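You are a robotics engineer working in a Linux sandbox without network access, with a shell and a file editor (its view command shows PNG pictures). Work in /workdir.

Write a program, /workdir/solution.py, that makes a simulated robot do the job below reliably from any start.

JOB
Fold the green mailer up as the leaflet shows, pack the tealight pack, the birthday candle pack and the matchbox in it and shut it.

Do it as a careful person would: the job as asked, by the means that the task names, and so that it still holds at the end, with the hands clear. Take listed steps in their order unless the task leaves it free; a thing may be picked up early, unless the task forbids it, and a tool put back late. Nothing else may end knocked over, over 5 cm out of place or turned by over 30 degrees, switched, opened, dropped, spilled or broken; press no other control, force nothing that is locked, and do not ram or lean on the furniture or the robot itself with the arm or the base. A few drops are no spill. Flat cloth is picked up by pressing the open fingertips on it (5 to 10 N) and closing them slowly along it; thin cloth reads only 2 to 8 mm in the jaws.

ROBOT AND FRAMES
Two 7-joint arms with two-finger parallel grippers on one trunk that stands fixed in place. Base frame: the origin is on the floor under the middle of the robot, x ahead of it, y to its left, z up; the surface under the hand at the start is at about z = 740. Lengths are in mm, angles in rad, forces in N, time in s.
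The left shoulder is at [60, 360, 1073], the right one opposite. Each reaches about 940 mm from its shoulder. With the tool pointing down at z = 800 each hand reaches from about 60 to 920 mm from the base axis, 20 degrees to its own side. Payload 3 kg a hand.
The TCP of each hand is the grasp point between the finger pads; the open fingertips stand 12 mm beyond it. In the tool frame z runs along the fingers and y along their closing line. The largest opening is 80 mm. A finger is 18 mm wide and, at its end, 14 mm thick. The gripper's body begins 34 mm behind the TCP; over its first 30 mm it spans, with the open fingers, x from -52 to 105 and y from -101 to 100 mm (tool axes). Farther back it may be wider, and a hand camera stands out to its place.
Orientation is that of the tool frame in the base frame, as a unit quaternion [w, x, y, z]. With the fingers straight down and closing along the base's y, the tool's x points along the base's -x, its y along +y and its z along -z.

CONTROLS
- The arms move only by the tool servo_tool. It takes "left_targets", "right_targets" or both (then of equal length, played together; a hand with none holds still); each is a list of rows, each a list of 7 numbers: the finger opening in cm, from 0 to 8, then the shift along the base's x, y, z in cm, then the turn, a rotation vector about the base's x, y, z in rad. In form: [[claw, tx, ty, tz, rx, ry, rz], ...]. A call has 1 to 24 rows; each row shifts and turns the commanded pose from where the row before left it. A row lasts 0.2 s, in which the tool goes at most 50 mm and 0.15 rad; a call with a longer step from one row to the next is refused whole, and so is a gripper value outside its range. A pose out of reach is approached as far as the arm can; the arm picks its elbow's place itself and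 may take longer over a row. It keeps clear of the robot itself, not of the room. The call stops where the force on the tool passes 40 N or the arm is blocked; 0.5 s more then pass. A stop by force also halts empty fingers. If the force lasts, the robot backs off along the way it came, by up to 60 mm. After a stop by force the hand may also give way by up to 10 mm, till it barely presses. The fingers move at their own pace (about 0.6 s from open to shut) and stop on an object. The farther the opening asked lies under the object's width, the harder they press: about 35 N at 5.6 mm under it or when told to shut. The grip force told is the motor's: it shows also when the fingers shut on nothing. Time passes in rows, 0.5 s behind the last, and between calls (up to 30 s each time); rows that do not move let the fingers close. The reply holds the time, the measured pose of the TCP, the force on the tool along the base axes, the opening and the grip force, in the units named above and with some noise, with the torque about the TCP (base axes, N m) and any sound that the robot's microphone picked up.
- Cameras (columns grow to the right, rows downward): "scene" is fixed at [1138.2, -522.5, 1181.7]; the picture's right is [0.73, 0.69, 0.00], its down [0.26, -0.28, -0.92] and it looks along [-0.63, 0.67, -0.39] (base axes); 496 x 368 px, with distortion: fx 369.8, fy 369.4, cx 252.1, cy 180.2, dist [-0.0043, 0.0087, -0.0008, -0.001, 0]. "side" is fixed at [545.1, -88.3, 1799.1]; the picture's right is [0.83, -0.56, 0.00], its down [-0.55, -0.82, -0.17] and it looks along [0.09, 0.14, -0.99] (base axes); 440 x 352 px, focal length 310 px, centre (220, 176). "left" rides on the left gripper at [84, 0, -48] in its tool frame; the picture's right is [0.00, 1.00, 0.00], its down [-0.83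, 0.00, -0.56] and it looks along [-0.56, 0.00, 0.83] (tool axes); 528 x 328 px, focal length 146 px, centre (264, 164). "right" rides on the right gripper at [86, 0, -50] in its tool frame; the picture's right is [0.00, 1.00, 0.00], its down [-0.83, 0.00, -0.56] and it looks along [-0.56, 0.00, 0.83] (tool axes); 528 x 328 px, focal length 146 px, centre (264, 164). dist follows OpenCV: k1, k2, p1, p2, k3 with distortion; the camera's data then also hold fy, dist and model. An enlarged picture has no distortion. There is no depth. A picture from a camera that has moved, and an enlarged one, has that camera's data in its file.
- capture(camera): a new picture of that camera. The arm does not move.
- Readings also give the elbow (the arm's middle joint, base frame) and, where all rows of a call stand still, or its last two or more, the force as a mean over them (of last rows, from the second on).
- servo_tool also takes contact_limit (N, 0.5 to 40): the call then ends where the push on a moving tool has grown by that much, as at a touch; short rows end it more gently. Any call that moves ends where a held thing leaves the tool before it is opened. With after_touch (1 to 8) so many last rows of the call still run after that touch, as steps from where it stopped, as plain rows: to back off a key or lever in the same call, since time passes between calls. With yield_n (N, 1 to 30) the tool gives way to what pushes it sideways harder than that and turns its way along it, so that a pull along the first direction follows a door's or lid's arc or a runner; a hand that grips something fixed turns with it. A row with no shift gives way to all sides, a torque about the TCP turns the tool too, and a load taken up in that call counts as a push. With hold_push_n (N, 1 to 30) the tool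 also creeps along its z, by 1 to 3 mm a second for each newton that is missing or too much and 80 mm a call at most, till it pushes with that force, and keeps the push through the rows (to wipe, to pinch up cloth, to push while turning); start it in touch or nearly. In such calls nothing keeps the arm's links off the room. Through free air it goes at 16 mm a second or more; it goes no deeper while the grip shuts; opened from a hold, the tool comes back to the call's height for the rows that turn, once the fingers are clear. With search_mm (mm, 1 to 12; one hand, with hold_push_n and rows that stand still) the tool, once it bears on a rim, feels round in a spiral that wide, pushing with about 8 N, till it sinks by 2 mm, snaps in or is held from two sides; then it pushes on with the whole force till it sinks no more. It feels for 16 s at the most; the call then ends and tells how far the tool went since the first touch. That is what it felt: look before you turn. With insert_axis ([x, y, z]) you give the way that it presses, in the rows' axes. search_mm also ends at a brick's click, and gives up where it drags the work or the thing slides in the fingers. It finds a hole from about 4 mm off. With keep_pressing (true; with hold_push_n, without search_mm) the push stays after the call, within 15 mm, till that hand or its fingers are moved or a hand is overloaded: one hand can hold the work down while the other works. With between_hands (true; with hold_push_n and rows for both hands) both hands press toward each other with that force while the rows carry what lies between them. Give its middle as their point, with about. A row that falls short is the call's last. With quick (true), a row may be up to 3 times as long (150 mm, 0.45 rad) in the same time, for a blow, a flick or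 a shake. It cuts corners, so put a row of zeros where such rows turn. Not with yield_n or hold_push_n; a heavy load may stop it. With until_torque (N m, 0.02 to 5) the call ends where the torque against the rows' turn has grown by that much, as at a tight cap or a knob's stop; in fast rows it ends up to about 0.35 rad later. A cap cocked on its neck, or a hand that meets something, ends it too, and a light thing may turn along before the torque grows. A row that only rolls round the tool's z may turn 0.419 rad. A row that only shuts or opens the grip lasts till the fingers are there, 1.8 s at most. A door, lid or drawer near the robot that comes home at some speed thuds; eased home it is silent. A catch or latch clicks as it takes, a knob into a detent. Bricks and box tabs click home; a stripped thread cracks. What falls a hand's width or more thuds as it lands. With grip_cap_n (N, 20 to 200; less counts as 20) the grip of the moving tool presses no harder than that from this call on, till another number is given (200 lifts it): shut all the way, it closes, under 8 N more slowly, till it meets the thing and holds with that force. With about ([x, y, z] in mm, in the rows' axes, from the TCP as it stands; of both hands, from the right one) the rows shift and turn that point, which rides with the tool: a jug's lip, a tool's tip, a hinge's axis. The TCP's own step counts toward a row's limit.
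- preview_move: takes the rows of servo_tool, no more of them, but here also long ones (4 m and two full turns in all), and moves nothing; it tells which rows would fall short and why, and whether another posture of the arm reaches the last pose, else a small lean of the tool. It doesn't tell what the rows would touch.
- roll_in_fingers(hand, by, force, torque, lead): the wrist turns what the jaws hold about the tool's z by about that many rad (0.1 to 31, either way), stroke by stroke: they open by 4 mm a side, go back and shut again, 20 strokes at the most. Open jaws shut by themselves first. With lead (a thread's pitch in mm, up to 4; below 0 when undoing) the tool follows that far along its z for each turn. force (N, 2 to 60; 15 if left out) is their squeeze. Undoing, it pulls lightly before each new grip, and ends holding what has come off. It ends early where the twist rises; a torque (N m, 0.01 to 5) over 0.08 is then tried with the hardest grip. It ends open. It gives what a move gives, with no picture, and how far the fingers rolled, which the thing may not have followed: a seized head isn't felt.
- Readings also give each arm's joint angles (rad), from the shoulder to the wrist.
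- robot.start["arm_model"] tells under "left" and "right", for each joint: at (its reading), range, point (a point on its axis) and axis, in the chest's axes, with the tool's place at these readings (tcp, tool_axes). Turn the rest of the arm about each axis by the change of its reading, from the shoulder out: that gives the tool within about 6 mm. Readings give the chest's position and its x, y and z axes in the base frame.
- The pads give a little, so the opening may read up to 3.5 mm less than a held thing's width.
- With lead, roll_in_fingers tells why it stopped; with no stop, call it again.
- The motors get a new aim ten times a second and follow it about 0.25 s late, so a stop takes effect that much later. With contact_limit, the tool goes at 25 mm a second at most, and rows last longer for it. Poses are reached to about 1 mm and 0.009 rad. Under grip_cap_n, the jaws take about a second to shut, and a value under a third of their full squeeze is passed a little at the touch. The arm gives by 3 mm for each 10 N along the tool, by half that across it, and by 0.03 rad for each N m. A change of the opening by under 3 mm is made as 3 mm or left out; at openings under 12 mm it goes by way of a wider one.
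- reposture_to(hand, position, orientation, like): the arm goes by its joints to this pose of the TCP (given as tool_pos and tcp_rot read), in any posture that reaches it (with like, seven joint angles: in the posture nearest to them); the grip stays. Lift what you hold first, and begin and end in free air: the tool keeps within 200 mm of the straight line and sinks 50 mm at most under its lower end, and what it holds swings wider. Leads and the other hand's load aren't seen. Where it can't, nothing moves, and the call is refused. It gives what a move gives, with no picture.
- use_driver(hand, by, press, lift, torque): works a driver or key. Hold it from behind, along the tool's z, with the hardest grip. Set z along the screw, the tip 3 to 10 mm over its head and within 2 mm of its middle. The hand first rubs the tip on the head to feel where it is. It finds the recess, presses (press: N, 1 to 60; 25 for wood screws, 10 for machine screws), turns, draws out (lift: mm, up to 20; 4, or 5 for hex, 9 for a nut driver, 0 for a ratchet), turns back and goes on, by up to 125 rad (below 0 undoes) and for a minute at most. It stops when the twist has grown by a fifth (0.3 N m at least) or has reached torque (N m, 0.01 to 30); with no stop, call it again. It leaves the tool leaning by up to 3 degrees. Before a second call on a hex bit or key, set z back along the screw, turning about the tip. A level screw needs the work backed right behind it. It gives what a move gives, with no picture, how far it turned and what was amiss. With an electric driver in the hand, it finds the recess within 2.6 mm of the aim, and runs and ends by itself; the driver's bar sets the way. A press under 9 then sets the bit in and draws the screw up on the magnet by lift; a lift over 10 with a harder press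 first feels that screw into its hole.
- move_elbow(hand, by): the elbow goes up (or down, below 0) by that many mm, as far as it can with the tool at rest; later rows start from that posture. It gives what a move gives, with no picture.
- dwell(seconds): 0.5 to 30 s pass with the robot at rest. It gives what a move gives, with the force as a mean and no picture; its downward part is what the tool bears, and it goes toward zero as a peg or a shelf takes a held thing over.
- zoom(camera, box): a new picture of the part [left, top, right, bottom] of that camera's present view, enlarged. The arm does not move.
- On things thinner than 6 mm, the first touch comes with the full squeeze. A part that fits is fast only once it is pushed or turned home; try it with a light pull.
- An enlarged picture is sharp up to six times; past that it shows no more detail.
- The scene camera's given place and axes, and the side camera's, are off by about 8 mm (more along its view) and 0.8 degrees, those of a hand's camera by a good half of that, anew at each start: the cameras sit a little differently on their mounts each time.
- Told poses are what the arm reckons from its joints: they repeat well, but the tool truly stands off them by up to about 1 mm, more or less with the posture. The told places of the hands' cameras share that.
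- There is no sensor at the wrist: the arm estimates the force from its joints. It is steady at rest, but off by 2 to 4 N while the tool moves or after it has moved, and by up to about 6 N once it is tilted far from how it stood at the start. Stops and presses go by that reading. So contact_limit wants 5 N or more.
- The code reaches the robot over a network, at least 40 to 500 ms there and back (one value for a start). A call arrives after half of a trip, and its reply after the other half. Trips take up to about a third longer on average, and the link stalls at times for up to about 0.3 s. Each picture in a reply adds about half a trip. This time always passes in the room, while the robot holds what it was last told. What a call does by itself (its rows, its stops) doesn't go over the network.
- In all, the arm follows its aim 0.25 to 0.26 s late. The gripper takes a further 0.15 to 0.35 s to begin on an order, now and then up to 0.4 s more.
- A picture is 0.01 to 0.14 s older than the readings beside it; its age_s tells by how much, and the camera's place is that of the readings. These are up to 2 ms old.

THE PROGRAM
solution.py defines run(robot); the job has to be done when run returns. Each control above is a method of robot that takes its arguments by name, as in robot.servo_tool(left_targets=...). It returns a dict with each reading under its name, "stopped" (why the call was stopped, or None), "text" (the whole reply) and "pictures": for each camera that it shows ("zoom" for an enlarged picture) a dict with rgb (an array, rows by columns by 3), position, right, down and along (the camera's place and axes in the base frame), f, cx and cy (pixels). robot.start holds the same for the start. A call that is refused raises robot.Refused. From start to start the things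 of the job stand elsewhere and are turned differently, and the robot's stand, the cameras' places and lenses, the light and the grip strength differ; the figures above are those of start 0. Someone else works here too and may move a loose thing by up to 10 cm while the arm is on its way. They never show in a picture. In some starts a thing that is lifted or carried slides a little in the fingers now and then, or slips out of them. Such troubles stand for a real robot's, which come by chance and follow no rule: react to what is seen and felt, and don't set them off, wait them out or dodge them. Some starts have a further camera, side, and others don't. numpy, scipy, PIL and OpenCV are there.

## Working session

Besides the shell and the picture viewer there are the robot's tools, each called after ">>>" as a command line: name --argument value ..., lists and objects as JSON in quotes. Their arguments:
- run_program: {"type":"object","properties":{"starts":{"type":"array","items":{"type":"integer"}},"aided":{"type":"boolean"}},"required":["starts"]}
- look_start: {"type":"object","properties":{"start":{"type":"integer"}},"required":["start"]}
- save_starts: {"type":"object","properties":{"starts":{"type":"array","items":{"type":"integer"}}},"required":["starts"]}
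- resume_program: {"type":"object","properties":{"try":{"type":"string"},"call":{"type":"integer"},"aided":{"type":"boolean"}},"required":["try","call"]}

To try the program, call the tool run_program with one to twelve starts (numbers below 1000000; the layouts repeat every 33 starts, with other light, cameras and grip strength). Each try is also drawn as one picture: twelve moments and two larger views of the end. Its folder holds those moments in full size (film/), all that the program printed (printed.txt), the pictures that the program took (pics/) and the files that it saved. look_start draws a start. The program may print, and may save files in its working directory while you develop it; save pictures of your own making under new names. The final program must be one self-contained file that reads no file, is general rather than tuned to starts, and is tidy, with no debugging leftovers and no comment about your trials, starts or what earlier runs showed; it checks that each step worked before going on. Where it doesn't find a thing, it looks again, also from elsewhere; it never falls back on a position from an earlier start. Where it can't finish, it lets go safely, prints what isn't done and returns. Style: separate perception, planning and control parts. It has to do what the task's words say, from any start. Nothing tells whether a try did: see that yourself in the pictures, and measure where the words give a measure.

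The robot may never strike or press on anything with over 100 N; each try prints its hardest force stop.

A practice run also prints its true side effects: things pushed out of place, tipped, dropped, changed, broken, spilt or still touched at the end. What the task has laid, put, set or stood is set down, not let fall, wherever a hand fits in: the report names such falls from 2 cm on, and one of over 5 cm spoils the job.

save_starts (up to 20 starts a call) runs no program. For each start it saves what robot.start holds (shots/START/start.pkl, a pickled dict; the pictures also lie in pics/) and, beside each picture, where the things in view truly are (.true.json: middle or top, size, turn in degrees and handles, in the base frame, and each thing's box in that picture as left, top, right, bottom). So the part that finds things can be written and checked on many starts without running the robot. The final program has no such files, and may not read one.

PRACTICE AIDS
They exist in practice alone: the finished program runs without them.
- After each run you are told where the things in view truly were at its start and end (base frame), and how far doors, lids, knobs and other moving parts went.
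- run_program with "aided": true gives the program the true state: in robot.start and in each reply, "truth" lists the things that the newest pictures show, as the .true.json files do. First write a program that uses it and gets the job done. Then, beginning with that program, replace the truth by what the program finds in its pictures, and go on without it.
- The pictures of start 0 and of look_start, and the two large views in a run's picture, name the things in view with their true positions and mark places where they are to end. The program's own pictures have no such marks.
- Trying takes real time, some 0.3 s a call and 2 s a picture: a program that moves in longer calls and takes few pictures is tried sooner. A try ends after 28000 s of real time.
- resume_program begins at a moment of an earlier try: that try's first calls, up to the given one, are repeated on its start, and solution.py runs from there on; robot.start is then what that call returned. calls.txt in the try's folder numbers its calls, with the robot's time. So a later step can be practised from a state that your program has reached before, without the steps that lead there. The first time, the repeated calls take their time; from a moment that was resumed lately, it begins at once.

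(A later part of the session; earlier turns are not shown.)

```bash
cd /workdir && wc -l src/*.py && awk 'length>120' src/*.py | wc -l && cat mk.sh && cat src/a_geometry.py src/b_arm.py
```

```text
   235 src/a_geometry.py
   126 src/b_arm.py
   450 src/c_perception.py
   557 src/d_moves.py
   183 src/e_planner.py
   325 src/e_steps.py
   181 src/f_control.py
   266 src/g_job.py
  2323 total
49
#!/bin/bash
# mk.sh [resume.pkl|-] [python line]: dev build
cd /workdir; cat src/[a-g]_*.py dev/aid.py > solution.py
if [ -n "$1" ] && [ "$1" != - ]; then python3 -c "
import base64,zlib,sys
print('import base64,zlib;D.resume=zlib.decompress(base64.b64decode(%r));D.calls=%d'%(base64.b64encode(zlib.compress(open('$1','rb').read())),int('$1'[-8:-4])))" >> solution.py; fi
echo "$2" >> solution.py; python3 -m pyflakes solution.py 2>/dev/null | head; python3 -c "import ast;ast.parse(open('solution.py').read())"
"""Folds the green mailer, packs the three small packs into it and shuts it.

Parts: geometry and models, perception, planning, control, and the job itself.
Lengths are in mm and angles in degrees, except for joint angles (rad).
The mailer frame has its origin on the table under the middle of the box's
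base, x along its long side, y towards the lid and z up.
"""
import copy
import functools
import itertools
import math
import re
from collections import Counter, namedtuple

import cv2
import numpy as np
from scipy import ndimage, optimize, spatial
from scipy.spatial.transform import Rotation

HANDS = ("left", "right")
TABLE_Z = 740.0
UP = np.array([0.0, 0.0, 1.0])


class Failure(Exception):
    """A step that cannot be done or did not work."""


class Refusal(Failure):
    """A call that the robot does not take; nothing has moved."""


class Misplaced(Failure):
    """A thing is not where the hand expects it, and has not been touched."""


# ----------------------------------------------------------------- geometry

def turn(axis, degrees):
    axis = np.eye(3)["xyz".index(axis)] if isinstance(axis, str) else unit(axis)
    return Rotation.from_rotvec(axis * math.radians(degrees)).as_matrix()


def unit(v):
    return np.asarray(v, float) / np.linalg.norm(v)


def heading(degrees):
    return np.array([math.cos(math.radians(degrees)), math.sin(math.radians(degrees)), 0.0])


def cos_sin(degrees):
    return math.cos(math.radians(degrees)), math.sin(math.radians(degrees))


def rigid(R=np.eye(3), p=(0, 0, 0)):
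    T = np.eye(4)
    T[:3, :3], T[:3, 3] = R, p
    return T


def apply(T, points):
    return np.asarray(points, float) @ T[:3, :3].T + T[:3, 3]


def on_table(x, y, yaw):
    return rigid(turn("z", yaw), (x, y, TABLE_Z))


def yaw_of(T):
    return math.degrees(math.atan2(T[1, 0], T[0, 0]))


def wrap(degrees):
    return (degrees + 180.0) % 360.0 - 180.0


def ramp(x, *knots):
    """Piecewise linear function through the knots (x, value)."""
    return float(np.interp(x, *zip(*knots)))


def inside(polygon, points):
    """Signed distance of points to a polygon in the plane, positive within."""
    outline = np.asarray(polygon, np.float32)
    return np.array([cv2.pointPolygonTest(outline, (float(x), float(y)), True)
                     for x, y in np.asarray(points)[:, :2]])


def along_outline(polygon, spacing):
    corners = np.asarray(polygon, float)
    parts = []
    for a, b in zip(corners, np.roll(corners, -1, 0)):
        n = max(1, round(np.linalg.norm(b - a) / spacing))
        parts.append(a + (b - a) * np.arange(n)[:, None] / n)
    return np.vstack(parts)


def within_outline(polygon, spacing, margin=0.0):
    low, high = np.min(polygon, 0), np.max(polygon, 0)
    axes = [np.linspace(a, b, 2 * max(1, round((b - a) / spacing)) + 1)[1::2] for a, b in zip(low, high)]
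    grid = np.stack(np.meshgrid(*axes), -1).reshape(-1, 2)
    return grid[inside(polygon, grid) > margin]


def at_height(points, z):
    return np.c_[points, np.full(len(points), float(z))]


class Pose(namedtuple("Pose", "p R w")):
    """Place and axes of a tool, and the opening of its jaws."""

    def moved(self, shift):
        return Pose(self.p + np.asarray(shift, float), self.R, self.w)

    def backed(self, distance):
        return self.moved(-distance * self.R[:, 2])

    def opened(self, w):
        return Pose(self.p, self.R, w)

    def under(self, T):
        return Pose(apply(T, self.p), T[:3, :3] @ self.R, self.w)

    def mirrored(self):
        flip = np.diag([-1.0, 1.0, 1.0])
        return Pose(flip @ self.p, flip @ self.R @ np.diag([1.0, -1.0, 1.0]), self.w)

    def on(self, side):
        return self if side == "+" else self.mirrored()

    def steps_to(self, other, shift, angle):
        """How many equal steps of at most that shift and angle (rad) lead to the other pose."""
        turned = Rotation.from_matrix(other.R @ self.R.T).magnitude()
        return max(1, math.ceil(max(np.linalg.norm(other.p - self.p) / shift, turned / angle) - 1e-6))

    def towards(self, other, part):
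        vector = Rotation.from_matrix(other.R @ self.R.T).as_rotvec()
        R = Rotation.from_rotvec(vector * part).as_matrix() @ self.R
        return Pose(self.p + (other.p - self.p) * part, R, other.w)


def subdivide(paths, shift, angle):
    """Cuts paths of poses that are played together into short steps; the first poses are left out."""
    length = max(len(path) for path in paths.values())
    padded = {key: list(path) + [path[-1]] * (length - len(path)) for key, path in paths.items()}
    steps = {key: [] for key in paths}
    for i in range(1, length):
        n = max(path[i - 1].steps_to(path[i], shift, angle) for path in padded.values())
        for key, path in padded.items():
            steps[key] += [path[i - 1].towards(path[i], (k + 1) / n) for k in range(n)]
    return steps


# ------------------------------------------------------- model of the mailer

CARD = 3.0
Panel = namedtuple("Panel", "parent hinge axis outline")


def rectangle(x0, x1, y0, y1):
    return [(x0, y0), (x1, y0), (x1, y1), (x0, y1)]


def mailer_panels():
    """The panels of the flat blank; the names of the side panels end in the sign of their x."""
    ear = [(85, 61.5), (137, 61.5), (139, 64), (139, 106), (115, 119.5), (85, 121)]
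    wing = [(77, 126), (87, 128.5), (98, 134), (109, 143), (117.5, 152), (124.5, 163), (132, 177),
            (132, 211.5), (77, 232)]
    tuck = [(72, 238.6), (72, 277), (69, 287), (62, 294), (52, 297)]
    notch = [(-11, -123.4), (-8, -116), (0, -112.4), (8, -116), (11, -123.4)]
    panels = {
        "base": Panel(None, None, None, rectangle(-88.3, 88.3, -59, 59)),
        "front": Panel("base", (0, -59), (-1, 0), [(-85, -123.4)] + notch + [(85, -123.4), (85, -59), (-85, -59)]),
        "back": Panel("base", (0, 59), (1, 0), rectangle(-85, 85, 59, 124)),
        "lid": Panel("back", (0, 124), (1, 0), rectangle(-77, 77, 124, 238.6)),
        "tuck": Panel("lid", (0, 238.6), (1, 0), tuck + [(-x, y) for x, y in tuck[::-1]]),
    }
    for side, g in (("+", 1), ("-", -1)):
        for name, parent, x, outline in (
                ("front_ear", "front", 85, [(x, -y) for x, y in ear]),
                ("back_ear", "back", 85, ear),
                ("outer", "base", 88.3, rectangle(88.3, 153.2, -60.5, 60.5)),
                ("top", "outer" + side, 153.2, rectangle(153.2, 160, -56, 56)),
                ("inner", "top" + side, 160, [(160, -56), (222, -53), (222, 53), (160, 56)]),
                ("wing", "lid", 77, wing)):
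            panels[name + side] = Panel(parent, (g * x, 0), (0, -g), [(g * x, y) for x, y in outline])
    return panels


PANELS = mailer_panels()
PANEL_POINTS = {name: at_height(np.vstack([along_outline(p.outline, 12), within_outline(p.outline, 20)]), CARD / 2)
                for name, p in PANELS.items()}


def panel_frames(folds):
    """For each panel, the motion from the flat blank to its place with these fold angles."""
    frames = {"base": np.eye(4)}
    for name, panel in PANELS.items():
        if panel.parent:
            c, s = cos_sin(folds.get(name, 0.0))
            ax, ay = panel.axis
            K = np.array([[0, 0, ay], [0, 0, -ax], [-ay, ax, 0]], float)
            R = np.eye(3) + s * K + (1 - c) * K @ K
            hinge = np.array([*panel.hinge, CARD / 2])
            frames[name] = frames[panel.parent] @ rigid(R, hinge - R @ hinge)
    return frames


def mailer_points(folds):
    return np.vstack([apply(T, PANEL_POINTS[name]) for name, T in panel_frames(folds).items()])


def side_folds(side):
    """The fold angles of a finished side."""
    return {name + side: 90.0 for name in ("outer", "top", "inner", "front_ear", "back_ear")}


def is_latched(folds, side):
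    """An outer wall stays upright only while the inner wall's tabs hold it."""
    return folds["outer" + side] > 80


def latched_folds(folds):
    return {name: angle for side in "+-" if is_latched(folds, side) for name, angle in side_folds(side).items()}


def other_hand(hand):
    return HANDS[1 - HANDS.index(hand)]


def other_side(name):
    return name.translate(str.maketrans("+-", "-+"))


# ---------------------------------------------------------- model of an arm

TIP, PALM, FINGER = 12.0, 34.0, 14.0
HAND_BALLS = np.array(
    [(0, y, z, r) for y in (-76, -38, 0, 38, 76) for z, r in ((-56, 27), (-80, 31))]
    + [(-34, 0, -52, 22), (-34, 0, -70, 22), (94, 0, -62, 22), (58, 0, -80, 22), (0, 0, -125, 48), (0, 0, -165, 48)], float)
FINGER_ROOM = [(0, y, -16, 20) for y in (-45, 0, 45)]


def hand_balls(pose):
    """Balls (x, y, z, radius) that cover a hand with its fingers."""
    fingers = [(0, side * (pose.w / 2 + y), z, r) for side in (1, -1) for y, z, r in ((7, 2, 11), (8, -12, 12), (15, -26, 15))]
    balls = np.vstack([HAND_BALLS, fingers])
    return np.c_[apply(rigid(pose.R, pose.p), balls[:, :3]), balls[:, 3]]


class Arm:
    """Kinematics of one arm, for many postures at once, and balls that cover it."""

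    def __init__(self, start, hand):
        model = start["arm_model"][hand]
        chest = rigid(np.array(start["chest axes"], float).T, start["chest position"])
        self.rest = np.array(model["at"], float)
        self.low, self.high = np.array(model["range"], float).T
        self.point = apply(chest, model["point"])
        self.axis = np.array([unit(chest[:3, :3] @ a) for a in model["axis"]])
        axes = Rotation.from_matrix(np.array(model["tool_axes"], float).T).as_matrix()
        self.tool = chest @ rigid(axes, model["tcp"])
        self.cross = np.array([np.cross(np.eye(3), a) for a in self.axis])
        self.sign = 1 if hand == "right" else -1
        balls = self.cover()
        self.link = np.array([b[0] for b in balls])
        self.centre = np.array([b[1] for b in balls])
        self.radius = np.array([b[2] for b in balls], float)

    def cover(self):
        shoulder, elbow, wrist = self.point[1], self.point[3], self.point[5]
        fore = self.axis[4] * np.sign(self.axis[4] @ (wrist - elbow))
        side, across = self.axis[5] * self.sign, np.cross(fore, self.axis[5])
        z = self.tool[:3, 2]
        flange = self.tool[:3, 3] - 207 * z
        balls = [(0, shoulder - UP * t, 85) for t in (0, 120, 240)]
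        balls += [(2, shoulder + unit(self.point[2] - shoulder) * t, 70) for t in (100, 200, 280)]
        balls += [(3, elbow + self.axis[3] * t, 66) for t in (-55, 0, 55)]
        balls += [(4, wrist - fore * t + side * y, r) for t, y, r in (
            (330, 0, 60), (280, 0, 60), (230, 0, 60), (180, 25, 58), (135, 58, 50), (90, 85, 42), (55, 92, 40), (0, 55, 56))]
        balls += [(4, wrist + 20 * d + 100 * side, 35) for d in (fore, -fore, across, -across)]
        balls += [(5, wrist + unit(flange - wrist) * t + side * y, 56) for t, y in ((0, 5), (0, -35), (44, -25))]
        balls += [(5, flange + z * t, 50) for t in (-38, 0)]
        fittings = [(-46, -46 * self.sign, -122, 32), (0, 60 * self.sign, -112, 18), (0, 90 * self.sign, -112, 18)]
        return balls + [(6, apply(self.tool, b[:3]), b[3]) for b in fittings + list(HAND_BALLS) + FINGER_ROOM]

    def links(self, q):
        d = (np.atleast_2d(q) - self.rest)[:, :, None, None]
        steps = np.zeros(d.shape[:2] + (4, 4))
        steps[..., :3, :3] = np.eye(3) + np.sin(d) * self.cross + (1 - np.cos(d)) * (self.cross @ self.cross)
        steps[..., :3, 3] = self.point - np.einsum("njab,jb->nja", steps[..., :3, :3], self.point)
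        steps[..., 3, 3] = 1
        for j in range(1, 7):
            steps[:, j] = steps[:, j - 1] @ steps[:, j]
        return steps

    def pose(self, q, w=0.0):
        T = self.links(q)[0, 6] @ self.tool
        return Pose(T[:3, 3], T[:3, :3], w)

    def balls(self, q):
        T = self.links(q)[:, self.link]
        return np.einsum("nkab,kb->nka", T[..., :3, :3], self.centre) + T[..., :3, 3]

    def body(self, q, pose):
        """Balls (x, y, z, radius) that cover the arm in one posture, with its hand at a pose."""
        return np.vstack([np.c_[self.balls(q)[0], self.radius][:-len(HAND_BALLS) - len(FINGER_ROOM)], hand_balls(pose)])

    def solve(self, q, pose, rounds):
        """Moves the postures q to a pose by least joint motion, as the robot's controller does."""
        for i in range(rounds + 1):
            T = self.links(q)
            tool = T[:, 6] @ self.tool
            error = np.c_[(pose.p - tool[:, :3, 3]) / 300,
                          Rotation.from_matrix(pose.R @ tool[:, :3, :3].transpose(0, 2, 1)).as_rotvec()]
            size = np.linalg.norm(error, axis=1)
            if i == rounds or size.max() < 1e-3:
                return q, size < 0.01
            axis = np.einsum("njab,jb->nja", T[..., :3, :3], self.axis)
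            point = np.einsum("njab,jb->nja", T[..., :3, :3], self.point) + T[..., :3, 3]
            J = np.concatenate([np.cross(axis, tool[:, None, :3, 3] - point) / 300, axis], 2)
            error *= np.minimum(1, 0.4 / np.maximum(size, 1e-9))[:, None]
            weights = np.linalg.solve(J.transpose(0, 2, 1) @ J + 1e-3 * np.eye(6), error[..., None])
            q = np.clip(q + (J @ weights)[..., 0], self.low, self.high)

    def postures(self, pose):
        """Distinct postures with the elbow up that reach a pose."""
        offset = pose.p - self.point[0]
        bearing = math.atan2(offset[1], offset[0]) * self.axis[0][2]
        seeds = np.array([(bearing + swing, 0.3, -swing, 1.9, twist, 1.1, spin)
                          for swing in np.linspace(-1.5, 1.5, 7) for twist in (-1.4, 0, 1.4)
                          for spin in (-2.8, -0.8, 1.2)])
        q, reached = self.solve(seeds, pose, 30)
        found = []
        for posture in q[reached]:
            if all(np.abs(posture - other).max() > 0.2 for other in found):
                found.append(posture)
        return np.array(found).reshape(-1, 7)

    def freedom(self, q):
        """Distance of each posture from the joints' limits and from the stretched elbow."""
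        return np.minimum(np.minimum(q - self.low, (self.high - q) * [1, 1, 1, 2.5, 1, 1, 1]).min(-1), q[..., 3] - 0.65)

    def own_gap(self, balls):
        near, far = self.link == 6, (self.link <= 3) | ((self.link == 4) & (self.radius >= 58))
        return gap(balls[..., near, :], self.radius[near], balls[..., far, :], self.radius[far])


def gap(centres_a, radii_a, centres_b, radii_b):
    """Least distance between two sets of balls; leading axes are kept."""
    squares = ((centres_a ** 2).sum(-1)[..., :, None] + (centres_b ** 2).sum(-1)[..., None, :]
               - 2 * centres_a @ np.swapaxes(centres_b, -1, -2))
    return (np.sqrt(np.maximum(squares, 0)) - radii_a[:, None] - radii_b).min((-1, -2))


def clearance(balls, tree):
    """How far each of the balls (x, y, z, radius) is from the points of a tree, up to a hand's width."""
    return np.minimum(tree.query(balls[..., :3], distance_upper_bound=180)[0] - balls[..., 3], 90)
```

```bash
cd /workdir && cat src/b_arm.py src/c_perception.py
```

```text
# ---------------------------------------------------------- model of an arm

TIP, PALM, FINGER = 12.0, 34.0, 14.0
HAND_BALLS = np.array(
    [(0, y, z, r) for y in (-76, -38, 0, 38, 76) for z, r in ((-56, 27), (-80, 31))]
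    + [(-34, 0, -52, 22), (-34, 0, -70, 22), (94, 0, -62, 22), (58, 0, -80, 22), (0, 0, -125, 48), (0, 0, -165, 48)], float)
FINGER_ROOM = [(0, y, -16, 20) for y in (-45, 0, 45)]


def hand_balls(pose):
    """Balls (x, y, z, radius) that cover a hand with its fingers."""
    fingers = [(0, side * (pose.w / 2 + y), z, r) for side in (1, -1) for y, z, r in ((7, 2, 11), (8, -12, 12), (15, -26, 15))]
    balls = np.vstack([HAND_BALLS, fingers])
    return np.c_[apply(rigid(pose.R, pose.p), balls[:, :3]), balls[:, 3]]


class Arm:
    """Kinematics of one arm, for many postures at once, and balls that cover it."""

    def __init__(self, start, hand):
        model = start["arm_model"][hand]
        chest = rigid(np.array(start["chest axes"], float).T, start["chest position"])
        self.rest = np.array(model["at"], float)
        self.low, self.high = np.array(model["range"], float).T
        self.point = apply(chest, model["point"])
        self.axis = np.array([unit(chest[:3, :3] @ a) for a in model["axis"]])
        axes = Rotation.from_matrix(np.array(model["tool_axes"], float).T).as_matrix()
        self.tool = chest @ rigid(axes, model["tcp"])
        self.cross = np.array([np.cross(np.eye(3), a) for a in self.axis])
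        self.sign = 1 if hand == "right" else -1
        balls = self.cover()
        self.link = np.array([b[0] for b in balls])
        self.centre = np.array([b[1] for b in balls])
        self.radius = np.array([b[2] for b in balls], float)

    def cover(self):
        shoulder, elbow, wrist = self.point[1], self.point[3], self.point[5]
        fore = self.axis[4] * np.sign(self.axis[4] @ (wrist - elbow))
        side, across = self.axis[5] * self.sign, np.cross(fore, self.axis[5])
        z = self.tool[:3, 2]
        flange = self.tool[:3, 3] - 207 * z
        balls = [(0, shoulder - UP * t, 85) for t in (0, 120, 240)]
        balls += [(2, shoulder + unit(self.point[2] - shoulder) * t, 70) for t in (100, 200, 280)]
        balls += [(3, elbow + self.axis[3] * t, 66) for t in (-55, 0, 55)]
        balls += [(4, wrist - fore * t + side * y, r) for t, y, r in (
            (330, 0, 60), (280, 0, 60), (230, 0, 60), (180, 25, 58), (135, 58, 50), (90, 85, 42), (55, 92, 40), (0, 55, 56))]
        balls += [(4, wrist + 20 * d + 100 * side, 35) for d in (fore, -fore, across, -across)]
        balls += [(5, wrist + unit(flange - wrist) * t + side * y, 56) for t, y in ((0, 5), (0, -35), (44, -25))]
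        balls += [(5, flange + z * t, 50) for t in (-38, 0)]
        fittings = [(-46, -46 * self.sign, -122, 32), (0, 60 * self.sign, -112, 18), (0, 90 * self.sign, -112, 18)]
        return balls + [(6, apply(self.tool, b[:3]), b[3]) for b in fittings + list(HAND_BALLS) + FINGER_ROOM]

    def links(self, q):
        d = (np.atleast_2d(q) - self.rest)[:, :, None, None]
        steps = np.zeros(d.shape[:2] + (4, 4))
        steps[..., :3, :3] = np.eye(3) + np.sin(d) * self.cross + (1 - np.cos(d)) * (self.cross @ self.cross)
        steps[..., :3, 3] = self.point - np.einsum("njab,jb->nja", steps[..., :3, :3], self.point)
        steps[..., 3, 3] = 1
        for j in range(1, 7):
            steps[:, j] = steps[:, j - 1] @ steps[:, j]
        return steps

    def pose(self, q, w=0.0):
        T = self.links(q)[0, 6] @ self.tool
        return Pose(T[:3, 3], T[:3, :3], w)

    def balls(self, q):
        T = self.links(q)[:, self.link]
        return np.einsum("nkab,kb->nka", T[..., :3, :3], self.centre) + T[..., :3, 3]

    def body(self, q, pose):
        """Balls (x, y, z, radius) that cover the arm in one posture, with its hand at a pose."""
        return np.vstack([np.c_[self.balls(q)[0], self.radius][:-len(HAND_BALLS) - len(FINGER_ROOM)], hand_balls(pose)])

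    def solve(self, q, pose, rounds):
        """Moves the postures q to a pose by least joint motion, as the robot's controller does."""
        for i in range(rounds + 1):
            T = self.links(q)
            tool = T[:, 6] @ self.tool
            error = np.c_[(pose.p - tool[:, :3, 3]) / 300,
                          Rotation.from_matrix(pose.R @ tool[:, :3, :3].transpose(0, 2, 1)).as_rotvec()]
            size = np.linalg.norm(error, axis=1)
            if i == rounds or size.max() < 1e-3:
                return q, size < 0.01
            axis = np.einsum("njab,jb->nja", T[..., :3, :3], self.axis)
            point = np.einsum("njab,jb->nja", T[..., :3, :3], self.point) + T[..., :3, 3]
            J = np.concatenate([np.cross(axis, tool[:, None, :3, 3] - point) / 300, axis], 2)
            error *= np.minimum(1, 0.4 / np.maximum(size, 1e-9))[:, None]
            weights = np.linalg.solve(J.transpose(0, 2, 1) @ J + 1e-3 * np.eye(6), error[..., None])
            q = np.clip(q + (J @ weights)[..., 0], self.low, self.high)

    def postures(self, pose):
        """Distinct postures with the elbow up that reach a pose."""
        offset = pose.p - self.point[0]
        bearing = math.atan2(offset[1], offset[0]) * self.axis[0][2]
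        seeds = np.array([(bearing + swing, 0.3, -swing, 1.9, twist, 1.1, spin)
                          for swing in np.linspace(-1.5, 1.5, 7) for twist in (-1.4, 0, 1.4)
                          for spin in (-2.8, -0.8, 1.2)])
        q, reached = self.solve(seeds, pose, 30)
        found = []
        for posture in q[reached]:
            if all(np.abs(posture - other).max() > 0.2 for other in found):
                found.append(posture)
        return np.array(found).reshape(-1, 7)

    def freedom(self, q):
        """Distance of each posture from the joints' limits and from the stretched elbow."""
        return np.minimum(np.minimum(q - self.low, (self.high - q) * [1, 1, 1, 2.5, 1, 1, 1]).min(-1), q[..., 3] - 0.65)

    def own_gap(self, balls):
        near, far = self.link == 6, (self.link <= 3) | ((self.link == 4) & (self.radius >= 58))
        return gap(balls[..., near, :], self.radius[near], balls[..., far, :], self.radius[far])


def gap(centres_a, radii_a, centres_b, radii_b):
    """Least distance between two sets of balls; leading axes are kept."""
    squares = ((centres_a ** 2).sum(-1)[..., :, None] + (centres_b ** 2).sum(-1)[..., None, :]
               - 2 * centres_a @ np.swapaxes(centres_b, -1, -2))
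    return (np.sqrt(np.maximum(squares, 0)) - radii_a[:, None] - radii_b).min((-1, -2))


def clearance(balls, tree):
    """How far each of the balls (x, y, z, radius) is from the points of a tree, up to a hand's width."""
    return np.minimum(tree.query(balls[..., :3], distance_upper_bound=180)[0] - balls[..., 3], 90)


# --------------------------------------------------------------- perception
# Things are found by their colour, in pictures that are laid over each other on
# the table; then the outlines of their models are fitted to all pictures at once.

SURE_BLANK, SURE_PACK, CLEAR_PACK, SURE_FIT, FAIR_FIT = 0.45, 0.3, 0.45, 0.52, 0.42
CAMERA_ERROR = [5.0, 5.0, 10.0, 0.012, 0.012, 0.012, 0.004]


def vote(value, threshold, softness):
    return np.clip((value - threshold) / softness, -1, 1)


COLOURS = {  # votes from -1 to 1, by how much redder and bluer than the table a pixel is
    "green": lambda red, blue: np.minimum(vote(-red, 0.15, 0.1), vote(-blue, -0.3, 0.1)),
    "yellow": lambda red, blue: np.minimum(vote(-blue, 0.16, 0.1), vote(red, -0.17, 0.06)),
    "red": lambda red, blue: np.minimum(vote(red, 0.2, 0.12), vote(blue + 0.7 * red, 0.0, 0.1)),
    "blue": lambda red, blue: np.minimum(vote(blue, 0.16, 0.1), vote(blue - red, 0.25, 0.1)),
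    "table": lambda red, blue: vote(-np.hypot(red, blue / 2), -0.065, 0.04),
}


class View:
    """A picture with its camera; pixels that the arms cover have no vote."""

    def __init__(self, camera, picture):
        self.camera, self.rgb = camera, np.asarray(picture["rgb"], np.float32)
        self.position = np.array(picture["position"], float)
        self.axes = np.array([picture[key] for key in ("right", "down", "along")], float)
        self.f, self.centre = float(picture["f"]), np.array([picture["cx"], picture["cy"]], float) - 0.5
        self.size = np.array(self.rgb.shape[1::-1])
        logs = np.log(cv2.GaussianBlur(self.rgb, (0, 0), 0.7) + 1)
        self.hues = np.dstack([logs[..., 0] - logs[..., 1], logs[..., 2] - logs[..., 1]])
        self.glare = np.float32(self.rgb[..., 0] > 248)
        self.tint, self.free = np.zeros(2), np.ones(self.rgb.shape[:2], np.float32)

    def corrected(self, error):
        """The view with its camera shifted, turned and its focal length scaled."""
        view = copy.copy(self)
        view.position = self.position + np.dot(error[:3], self.axes)
        view.axes = Rotation.from_rotvec(error[3:6]).as_matrix() @ self.axes
        view.f = self.f * math.exp(error[6])
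        return view

    def depth(self, points):
        return np.maximum((points - self.position) @ self.axes[2], 1.0)

    def project(self, points):
        return self.centre + self.f * ((points - self.position) @ self.axes[:2].T) / self.depth(points)[..., None]

    def behind(self, balls):
        """The view without what some balls (x, y, z, radius) cover."""
        columns, rows = (np.arange(2, n + 2, 4) - c for n, c in zip(self.size, self.centre))
        rays = np.dstack([*np.meshgrid(columns, rows), np.full((len(rows), len(columns)), self.f)]) @ self.axes
        rays /= np.linalg.norm(rays, axis=2, keepdims=True)
        offsets = balls[:, :3] - self.position
        tangents = (offsets ** 2).sum(1) - balls[:, 3] ** 2
        outside = tangents > 0
        covered = (rays @ offsets[outside].T > np.sqrt(tangents[outside])).any(2)
        view = copy.copy(self)
        view.free = self.free * cv2.resize(np.float32(~covered), tuple(self.size), interpolation=cv2.INTER_NEAREST)
        return view

    def votes(self, colour):
        red, blue = np.moveaxis(self.hues - self.tint, 2, 0)
        votes = COLOURS[colour](red, blue)
        return np.float32(np.where(votes < 0, 1 - 0.7 * self.glare, 1) * votes * self.free)

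    def tints(self, points):
        """The hues of those of the points that can be seen."""
        pixels = self.project(points)[None]
        return sample(self.hues, pixels)[0][sample(self.free - self.glare, pixels)[0] > 0.9]


def sample(image, pixels):
    return cv2.remap(image, np.clip(pixels, -9, 9999).astype(np.float32), None, cv2.INTER_LINEAR)


class TopView:
    """A grid over the table on which the views are averaged."""

    def __init__(self, low, high, cell):
        self.cell = cell
        self.grid = np.stack(np.meshgrid(*(np.arange(a, b, cell) for a, b in zip(low, high)), indexing="ij"), -1)

    def votes(self, views, colour, height):
        points = np.dstack([self.grid, np.full(self.grid.shape[:2], TABLE_Z + height)])
        total, count = 0.0, 0.5
        for view in views:
            pixels = view.project(points)
            total, count = total + sample(view.votes(colour), pixels), count + sample(view.free, pixels)
        return total / count

    def search(self, layers, yaws, allowed=True):
        """The best place for a pattern, and its score. A layer is a map of votes with points and their weights."""
        reach = math.ceil(max(np.linalg.norm(points, axis=1).max() for _, points, _ in layers) / self.cell)
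        best = (-math.inf, None)
        for yaw in yaws:
            score = 0.0
            for votes, points, weights in layers:
                kernel = np.zeros((2 * reach + 1,) * 2, np.float32)
                cells = np.round(points @ turn("z", yaw)[:2, :2].T / self.cell).astype(int) + reach
                np.add.at(kernel, tuple(cells.T), weights)
                score = score + cv2.filter2D(np.float32(votes), -1, kernel, borderType=cv2.BORDER_CONSTANT)
            score = np.where(allowed, score, -1.0)
            at = np.unravel_index(np.argmax(score), score.shape)
            if score[at] > best[0]:
                best = (float(score[at]), dict(zip(("x", "y", "yaw"), (*self.grid[at], float(yaw)))))
        return best


def pattern(outlines, spacing, margin):
    """Points within some outlines, and in a band round them."""
    corners = np.vstack(outlines)
    (x0, y0), (x1, y1) = corners.min(0) - margin, corners.max(0) + margin
    points = within_outline(rectangle(x0, x1, y0, y1), spacing)
    depth = np.max([inside(outline, points) for outline in outlines], 0)
    return points[depth >= 0], points[(depth < -margin / 4) & (depth > -margin)]


def evenly(points, total):
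    return points, np.full(len(points), total / len(points))


def frame_of(state):
    return rigid(turn("z", state["yaw"]) @ turn("y", state.get("pitch", 0.0)),
                 (state["x"], state["y"], TABLE_Z + state.get("z", 0.0)))


def same_place(a, b, shift, angle):
    return math.hypot(a["x"] - b["x"], a["y"] - b["y"]) < shift and abs(wrap(a["yaw"] - b["yaw"])) < angle


class Shape:
    """Flat faces of one colour on rigid parts. parts gives their frames for a state;
    a face is the number of its part and its corners, anticlockwise from outside."""

    def __init__(self, colour, parts, faces, spacing):
        self.colour, self.parts = colour, parts
        self.corners = np.vstack([corners for _, corners in faces])
        self.corner_part = np.concatenate([[part] * len(corners) for part, corners in faces])
        self.cuts = np.cumsum([len(corners) for _, corners in faces])[:-1]
        edges = [(face, part, a + (b - a) * t, unit(b - a))
                 for face, (part, corners) in enumerate(faces) for a, b in zip(corners, np.roll(corners, -1, 0))
                 for t in np.linspace(0, 1, 2 * max(1, round(np.linalg.norm(b - a) / spacing)) + 1)[1::2]]
        self.face, self.part, self.points, self.tangents = (np.array(column) for column in zip(*edges))

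    @staticmethod
    def place(frames, points):
        return np.einsum("nab,nb->na", frames[:, :3, :3], points) + frames[:, :3, 3]

    def hull(self, state):
        return self.place(self.parts(state)[self.corner_part], self.corners)

    def draw(self, view, hull):
        """The silhouette in a view, and which faces look at the camera."""
        mask, facing = np.zeros(view.free.shape, np.uint8), []
        for polygon in np.split(np.clip(view.project(hull), -3000, 3000), self.cuts):
            facing.append(cv2.contourArea(np.float32(polygon), True) < 0)
            if facing[-1]:
                cv2.fillPoly(mask, [np.int32(np.round(polygon * 16))], 1, shift=4)
        return mask, np.array(facing)

    def edges(self, view, votes, state, reach):
        """The points on the silhouette's rim that can be seen, their normals in the picture,
        and the pixels where the colour ends (nan where it does not, within reach)."""
        frames = self.parts(state)[self.part]
        points = self.place(frames, self.points)
        pixels = view.project(points)
        along = view.project(self.place(frames, self.points + self.tangents)) - pixels
        normals = along[:, ::-1] * (-1, 1) / np.maximum(np.linalg.norm(along, axis=1), 1e-6)[:, None]
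        scale = view.f / view.depth(points)
        mask, facing = self.draw(view, self.hull(state))
        probes = pixels[:, None] + normals[:, None] * (np.outer(scale, (-3, 0, 3.5, 6)) + (-1, 0, 1.5, 2))[..., None]
        filled = sample(np.float32(mask), probes) > 0.5
        seen = (sample(view.free, probes) > 0.9).all(1) & (sample(view.glare, probes)[:, 0] * (sample(votes, probes)[:, 0] < 0) < 0.5)
        chosen = np.flatnonzero(facing[self.face] & filled[:, 0] & ~filled[:, 2:].any(1) & seen)
        if not len(chosen):
            return chosen, np.zeros((0, 2)), np.zeros((0, 2))
        pixels, normals, scale = pixels[chosen], normals[chosen], np.median(scale[chosen])
        side, span = round(3 + 4 * scale), round(2 + 2 * reach * scale)
        offsets = np.arange(-span - side, span + side + 1) / 2
        lines = pixels[:, None] + normals[:, None] * offsets[:, None]
        means = ndimage.uniform_filter1d(sample(votes, lines), side, axis=1)
        inner, outer = np.roll(means, side // 2 + 1, 1), np.roll(means, -(side // 2) - 1, 1)
        step = np.where((np.abs(offsets) <= span / 2) & (inner > 0.1) & (outer < -0.1), inner - outer, -1)
        at = np.argmax(step - 0.6 * np.abs(offsets) / span, 1)
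        change = (np.gradient(sample(view.rgb, lines), axis=1) ** 2).sum(2)
        found = offsets[at]
        for _ in range(3):
            weights = change * np.exp(-((offsets - found[:, None]) / 1.5) ** 2) + 1e-9 * (offsets == offsets[at, None])
            found = weights @ offsets / weights.sum(1)
        found[step[np.arange(len(at)), at] < 0.7] = np.nan
        return chosen, normals, pixels + normals * found[:, None]


def mailer_shape():
    def parts(state):
        return frame_of(state) @ np.array(list(panel_frames(state).values()))

    faces = []
    for part, panel in enumerate(PANELS.values()):
        outline = np.array(panel.outline, np.float32)
        outline = outline if cv2.contourArea(outline, True) > 0 else outline[::-1]
        faces += [(part, at_height(outline, CARD)), (part, at_height(outline[::-1], 0))]
    return Shape("green", parts, faces, 7)


def pack_shape(colour, size):
    outline = np.array(footprint(size))
    top, bottom = at_height(outline, size[2]), at_height(outline, 0)
    sides = [np.array([bottom[i - 1], bottom[i], top[i], top[i - 1]]) for i in range(4)]
    return Shape(colour, lambda state: frame_of(state)[None], [(0, face) for face in [top, bottom[::-1]] + sides], 4)


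def camera_error(state, camera):
    return np.array([state.get((camera, k), 0.0) for k in range(len(CAMERA_ERROR))])


Fit = namedtuple("Fit", "state spread agreement points")


def fit(shape, state, free, views, reaches=(10, 6, 3, 3)):
    """Fits a shape's silhouette to the views. free tells, for the entries of the state that may change,
    by about how much; entries (camera, k) correct the cameras."""
    names, sigma = list(free), np.array(list(free.values()), float)
    first = np.array([state.get(name, 0.0) for name in names])
    votes = [view.votes(shape.colour) for view in views]
    calibrated = {name[0] for name in names if isinstance(name, tuple)}

    def unpack(x):
        now = {**state, **dict(zip(names, first + x * sigma))}
        return now, [v.corrected(camera_error(now, v.camera)) if v.camera in calibrated else v for v in views]

    def misfits(x):
        now, cameras = unpack(x)
        frames, parts = shape.parts(now), [np.zeros(0)]
        for view, (chosen, normals, targets) in zip(cameras, edges):
            points = shape.place(frames[shape.part[chosen]], shape.points[chosen])
            pixel = view.depth(points) / view.f
            parts.append(((view.project(points) - targets) * normals).sum(1) * pixel / np.hypot(0.7, 0.5 * pixel))
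        return np.concatenate(parts)

    x = np.zeros(len(names))
    for reach in reaches:
        now, cameras = unpack(x)
        edges = [shape.edges(view, vote_map, now, reach) for view, vote_map in zip(cameras, votes)]
        raw = misfits(x)
        errors = raw[np.isfinite(raw)]
        slopes = np.array([(misfits(x + 1e-3 * d) - raw)[np.isfinite(raw)] / 1e-3 for d in np.eye(len(x))])
        step = np.zeros(len(x))
        for width in np.geomspace(reach, reach / 3, 5):
            weighted = slopes * 0.2 / (1 + ((errors + step @ slopes) / width) ** 2) ** 2
            normal = weighted @ slopes.T + np.eye(len(x))
            step = -np.linalg.solve(normal, weighted @ errors + x)
        x = x + step
    close = np.abs(misfits(x)) < 2.5
    spread = np.sqrt(np.diag(np.linalg.inv(normal))) * sigma
    return Fit(unpack(x)[0], dict(zip(names, spread)), close.sum() / max(len(close), 1), int(close.sum()))


def scan(shape, state, choices, views, rounds=1):
    """Tries the given values, one entry of the state after the other, for the silhouette with the most votes.
    Returns these votes, as an area, and the state. Print and other holes in the colour do not count."""
    def areas(view):
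        votes = view.votes(shape.colour)
        votes = np.where(ndimage.binary_fill_holes(votes > 0), np.maximum(votes, 0.5), votes)
        pixel = view.depth(shape.hull(state)).mean() / view.f
        return cv2.GaussianBlur(votes, (0, 0), 2.5 / pixel) * min(pixel, 1.5) ** 2

    def merit(trial):
        hull = shape.hull(trial)
        return sum(float(np.vdot(area, shape.draw(view, hull)[0])) for view, area in zip(views, weighted))

    weighted = [areas(view) for view in views]
    first = state
    for name, values in list(choices.items()) * rounds:
        state = {**state, name: max(values, key=lambda value: merit({**state, name: value}) - 4 * abs(value - first[name]))}
    return merit(state), state


MAILER = mailer_shape()
FOLDS, LOOSE_FOLDS = list(PANELS)[1:], ("lid", "tuck", "wing+", "wing-")
WORKSPACE = (100, -900), (1200, 900)


def find_blank(views):
    """The rough place of the flat blank, and a score up to 1."""
    top = TopView(*WORKSPACE, 8)
    card, band = pattern([panel.outline for panel in PANELS.values()], 8, 30)
    votes = top.votes(views, "green", CARD)
    return top.search([(votes, *evenly(card, 0.5)), (votes, *evenly(band, -0.5))], range(-180, 180, 4))


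def calibrate(views, blank):
    """Fits the flat blank's place and the errors of all cameras together."""
    free = {"x": 20, "y": 20, "yaw": 5}
    free.update({(view.camera, k): size * (1 if view.camera in HANDS else 2)
                 for view in views for k, size in enumerate(CAMERA_ERROR)})
    return fit(MAILER, blank, free, views, (25, 20, 12, 8, 5, 3, 3))


def around(value, reach, step):
    return value + np.arange(-reach, reach + 1, step)


def places_near(state, shift, angle, step):
    return {"x": around(state["x"], shift, step), "y": around(state["y"], shift, step), "yaw": around(state["yaw"], angle, step / 2)}


def read_mailer(views, before, expected, wide=False):
    """The mailer's place and folds after a step that should have changed it from before to expected."""
    changed = [name for name in FOLDS if abs(expected[name] - before[name]) > 3]
    movable = [name for name in FOLDS if wide or name not in latched_folds(before)]
    angles = {}
    for name in movable if wide else changed:
        low, high = sorted((before[name], expected[name]))
        values = around(expected[name], 150, 5)
        angles[name] = values[(values > low - 22) & (values < min(high + 22, 125 if name == "tuck" else 94))]
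        if "ear" in name:  # An ear shows against the table only while it stands out.
            angles[name] = [0.0, low, high]
    guesses = []
    for guess, doubt in ((expected, 0), (before, 150)):
        places = places_near(guess, 120, 45, 6) if wide else places_near(guess, 24, 6, 4)
        merit, state = scan(MAILER, guess, {**places, **angles}, views, 3 if wide else 2)
        guesses.append((merit - doubt, state))
    free = {"x": 8, "y": 8, "yaw": 3, **{name: 8 if name in changed or name in LOOSE_FOLDS else 3 for name in movable}}
    found = fit(MAILER, max(guesses, key=lambda guess: guess[0])[1], free, views)
    return found._replace(state={**found.state, **latched_folds(found.state)})


def table_tint(views, blank):
    """The table's hue as these views show it: round the blank or, before that is found, ahead of the robot."""
    if blank:
        points = apply(frame_of(blank), at_height(pattern([panel.outline for panel in PANELS.values()], 8, 70)[1], 0))
    else:
        points = at_height(within_outline(rectangle(350, 850, -400, 400), 20), TABLE_Z)
    tints = np.vstack([view.tints(points) for view in views])
    return np.median(tints, 0) if len(tints) > 30 else None


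def find_leaflet(views):
    """Points all over the leaflet on its stand, which is known by its dark green drawings."""
    def row(height, drawings, gaps, weight):
        votes, y = top.votes(views, "green", height), height / 2
        return [(votes, *evenly(np.array([(x, y) for a, b in spans for x in range(a, b, 6)]), total))
                for spans, total in ((drawings, weight), (gaps, -weight)) if spans]

    top = TopView(WORKSPACE[0], (1400, WORKSPACE[1][1]), 10)
    layers = (row(52, [(-165, -110), (-30, 30), (90, 180)], [(-215, -190), (-85, -55), (55, 72), (195, 215)], 0.3)
              + row(200, [(-175, -110)], [(-70, -20)], 0.08) + row(105, [], [(-200, 200)], 0.12) + row(8, [], [(-200, 200)], 0.12))
    score, place = top.search(layers, range(-180, 180, 3))
    sheet = [(x, z / 2, z) for x in range(-210, 211, 15) for z in range(0, 271, 15)]
    return apply(frame_of(place), sheet) if score > 0.35 else np.zeros((0, 3))


def find_table(views, blank):
    """The outline of the table near the blank, from the two edges at right angles where its colour ends."""
    def edge(angles):
        near, values, cuts = cells[counted], votes[counted], []
        for angle in angles:
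            strips = (near @ heading(angle)[:2] / 4 + 150).astype(int)
            beyond, at = np.cumsum(np.bincount(strips, values, 301)[::-1])[::-1], np.arange(155, 280)
            contrast = beyond[at - 6] - 2 * beyond[at] + beyond[at + 6]
            cuts.append((contrast.max(), angle, 4 * (at[np.argmax(contrast)] - 150)))
        return max(cuts)

    centre = np.array([blank["x"], blank["y"]])
    top = TopView(centre - 600, centre + 600, 4)
    votes, cells = top.votes(views, "table", 0).ravel(), top.grid.reshape(-1, 2) - centre
    counted = (top.votes(views, "green", CARD).ravel() < 0) & (np.linalg.norm(cells, axis=1) < 590)
    outline, angles = np.float32(centre + rectangle(-900, 900, -900, 900)), range(75, 286)
    for _ in range(2):
        contrast, angle, distance = edge(angles)
        if contrast < 150:
            break
        counted &= cells @ heading(angle)[:2] < distance - 12
        half = apply(on_table(*centre, angle), at_height(rectangle(-3000, distance, -3000, 3000), 0))[:, :2]
        outline = cv2.intersectConvexConvex(outline, np.float32(half))[1][:, 0]
        angles = [a for a in angles if abs(abs(a - angle) - 90) <= 1]
    return outline


Pack = namedtuple("Pack", "name colour size")
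PACKS = [Pack("birthday candle pack", "red", (95, 40, 17)), Pack("tealight pack", "yellow", (82, 42, 19)),
         Pack("matchbox", "blue", (53, 36, 16))]
ALL_YAWS = range(-90, 90, 9)


def footprint(size, margin=0.0):
    return rectangle(-size[0] / 2 - margin, size[0] / 2 + margin, -size[1] / 2 - margin, size[1] / 2 + margin)


def find_pack(pack, views, low, high, allowed, floor=0.0, yaws=ALL_YAWS):
    """The rough place of a pack that lies flat at the height floor, and a score up to 1.
    allowed tells for points of the plane whether it may lie there."""
    top = TopView(low, high, 4)
    face, band = pattern([footprint(pack.size)], 4, 24)
    layers = [(top.votes(views, pack.colour, floor + pack.size[2]), *evenly(face, 0.55)),
              (top.votes(views, pack.colour, floor + pack.size[2] / 2), *evenly(band, -0.45))]
    score, place = top.search(layers, yaws, allowed(top.grid.reshape(-1, 2)).reshape(top.grid.shape[:2]))
    return score, {**place, "z": floor}


def past_mailer(views, mailer, height):
    """The views without those parts of the mailer that may hide a thing of this height."""
    points = apply(frame_of(mailer), mailer_points(mailer))
    points = points[points[:, 2] > TABLE_Z + height + 8]
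    return [view.behind(np.c_[points, np.full(len(points), 12.0)]) for view in views]


def fit_pack(pack, views, state, free=None):
    return fit(pack_shape(pack.colour, pack.size), state, free or {"x": 8, "y": 8, "yaw": 10}, views, (8, 5, 3, 3))


def pack_scores(pack, views, state, reach):
    """How well a pack shows where it is thought to lie, and how well at best within reach of there."""
    def best(radius, yaws):
        return find_pack(pack, views, centre - radius - 70, centre + radius + 70,
                         lambda cells: np.linalg.norm(cells - centre, axis=1) < radius, yaws=yaws)[0]

    centre = frame_of(state)[:2, 3]
    return best(7, around(state["yaw"], 6, 6)), best(reach, ALL_YAWS)


def has_moved(pack, views, state):
    there, elsewhere = pack_scores(pack, views, state, 120)
    return elsewhere > max(there + 0.1, SURE_PACK)


def recheck_pack(pack, views, state):
    """A pack's state on the table, refined from close by; None where it has left that place."""
    there, elsewhere = pack_scores(pack, views, state, 70)
    if there < 0.03 or elsewhere > max(there + 0.14, SURE_PACK):
        return None
    found = fit_pack(pack, views, state)
    return found.state if there > CLEAR_PACK and found.agreement > FAIR_FIT else state


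def find_cloth(views, table, packs):
    """Points all over the yellow towel; packs are the outlines of the packs."""
    top = TopView(*WORKSPACE, 8)
    yellow = top.votes(views, "yellow", 8) > 0.1
    cells = top.grid.reshape(-1, 2)
    for outline in packs:
        yellow[yellow] = inside(outline, top.grid[yellow]) < -14
    labels, count = ndimage.label(ndimage.binary_closing(yellow, iterations=2))
    large = np.flatnonzero(np.bincount(labels.ravel()) > 60)[1:]
    cells = cells[np.isin(labels.ravel(), large)]
    cells = cells[inside(table, cells) > 20]
    return np.vstack([at_height(cells, TABLE_Z + 5), at_height(cells[::2], TABLE_Z + 30)])
```

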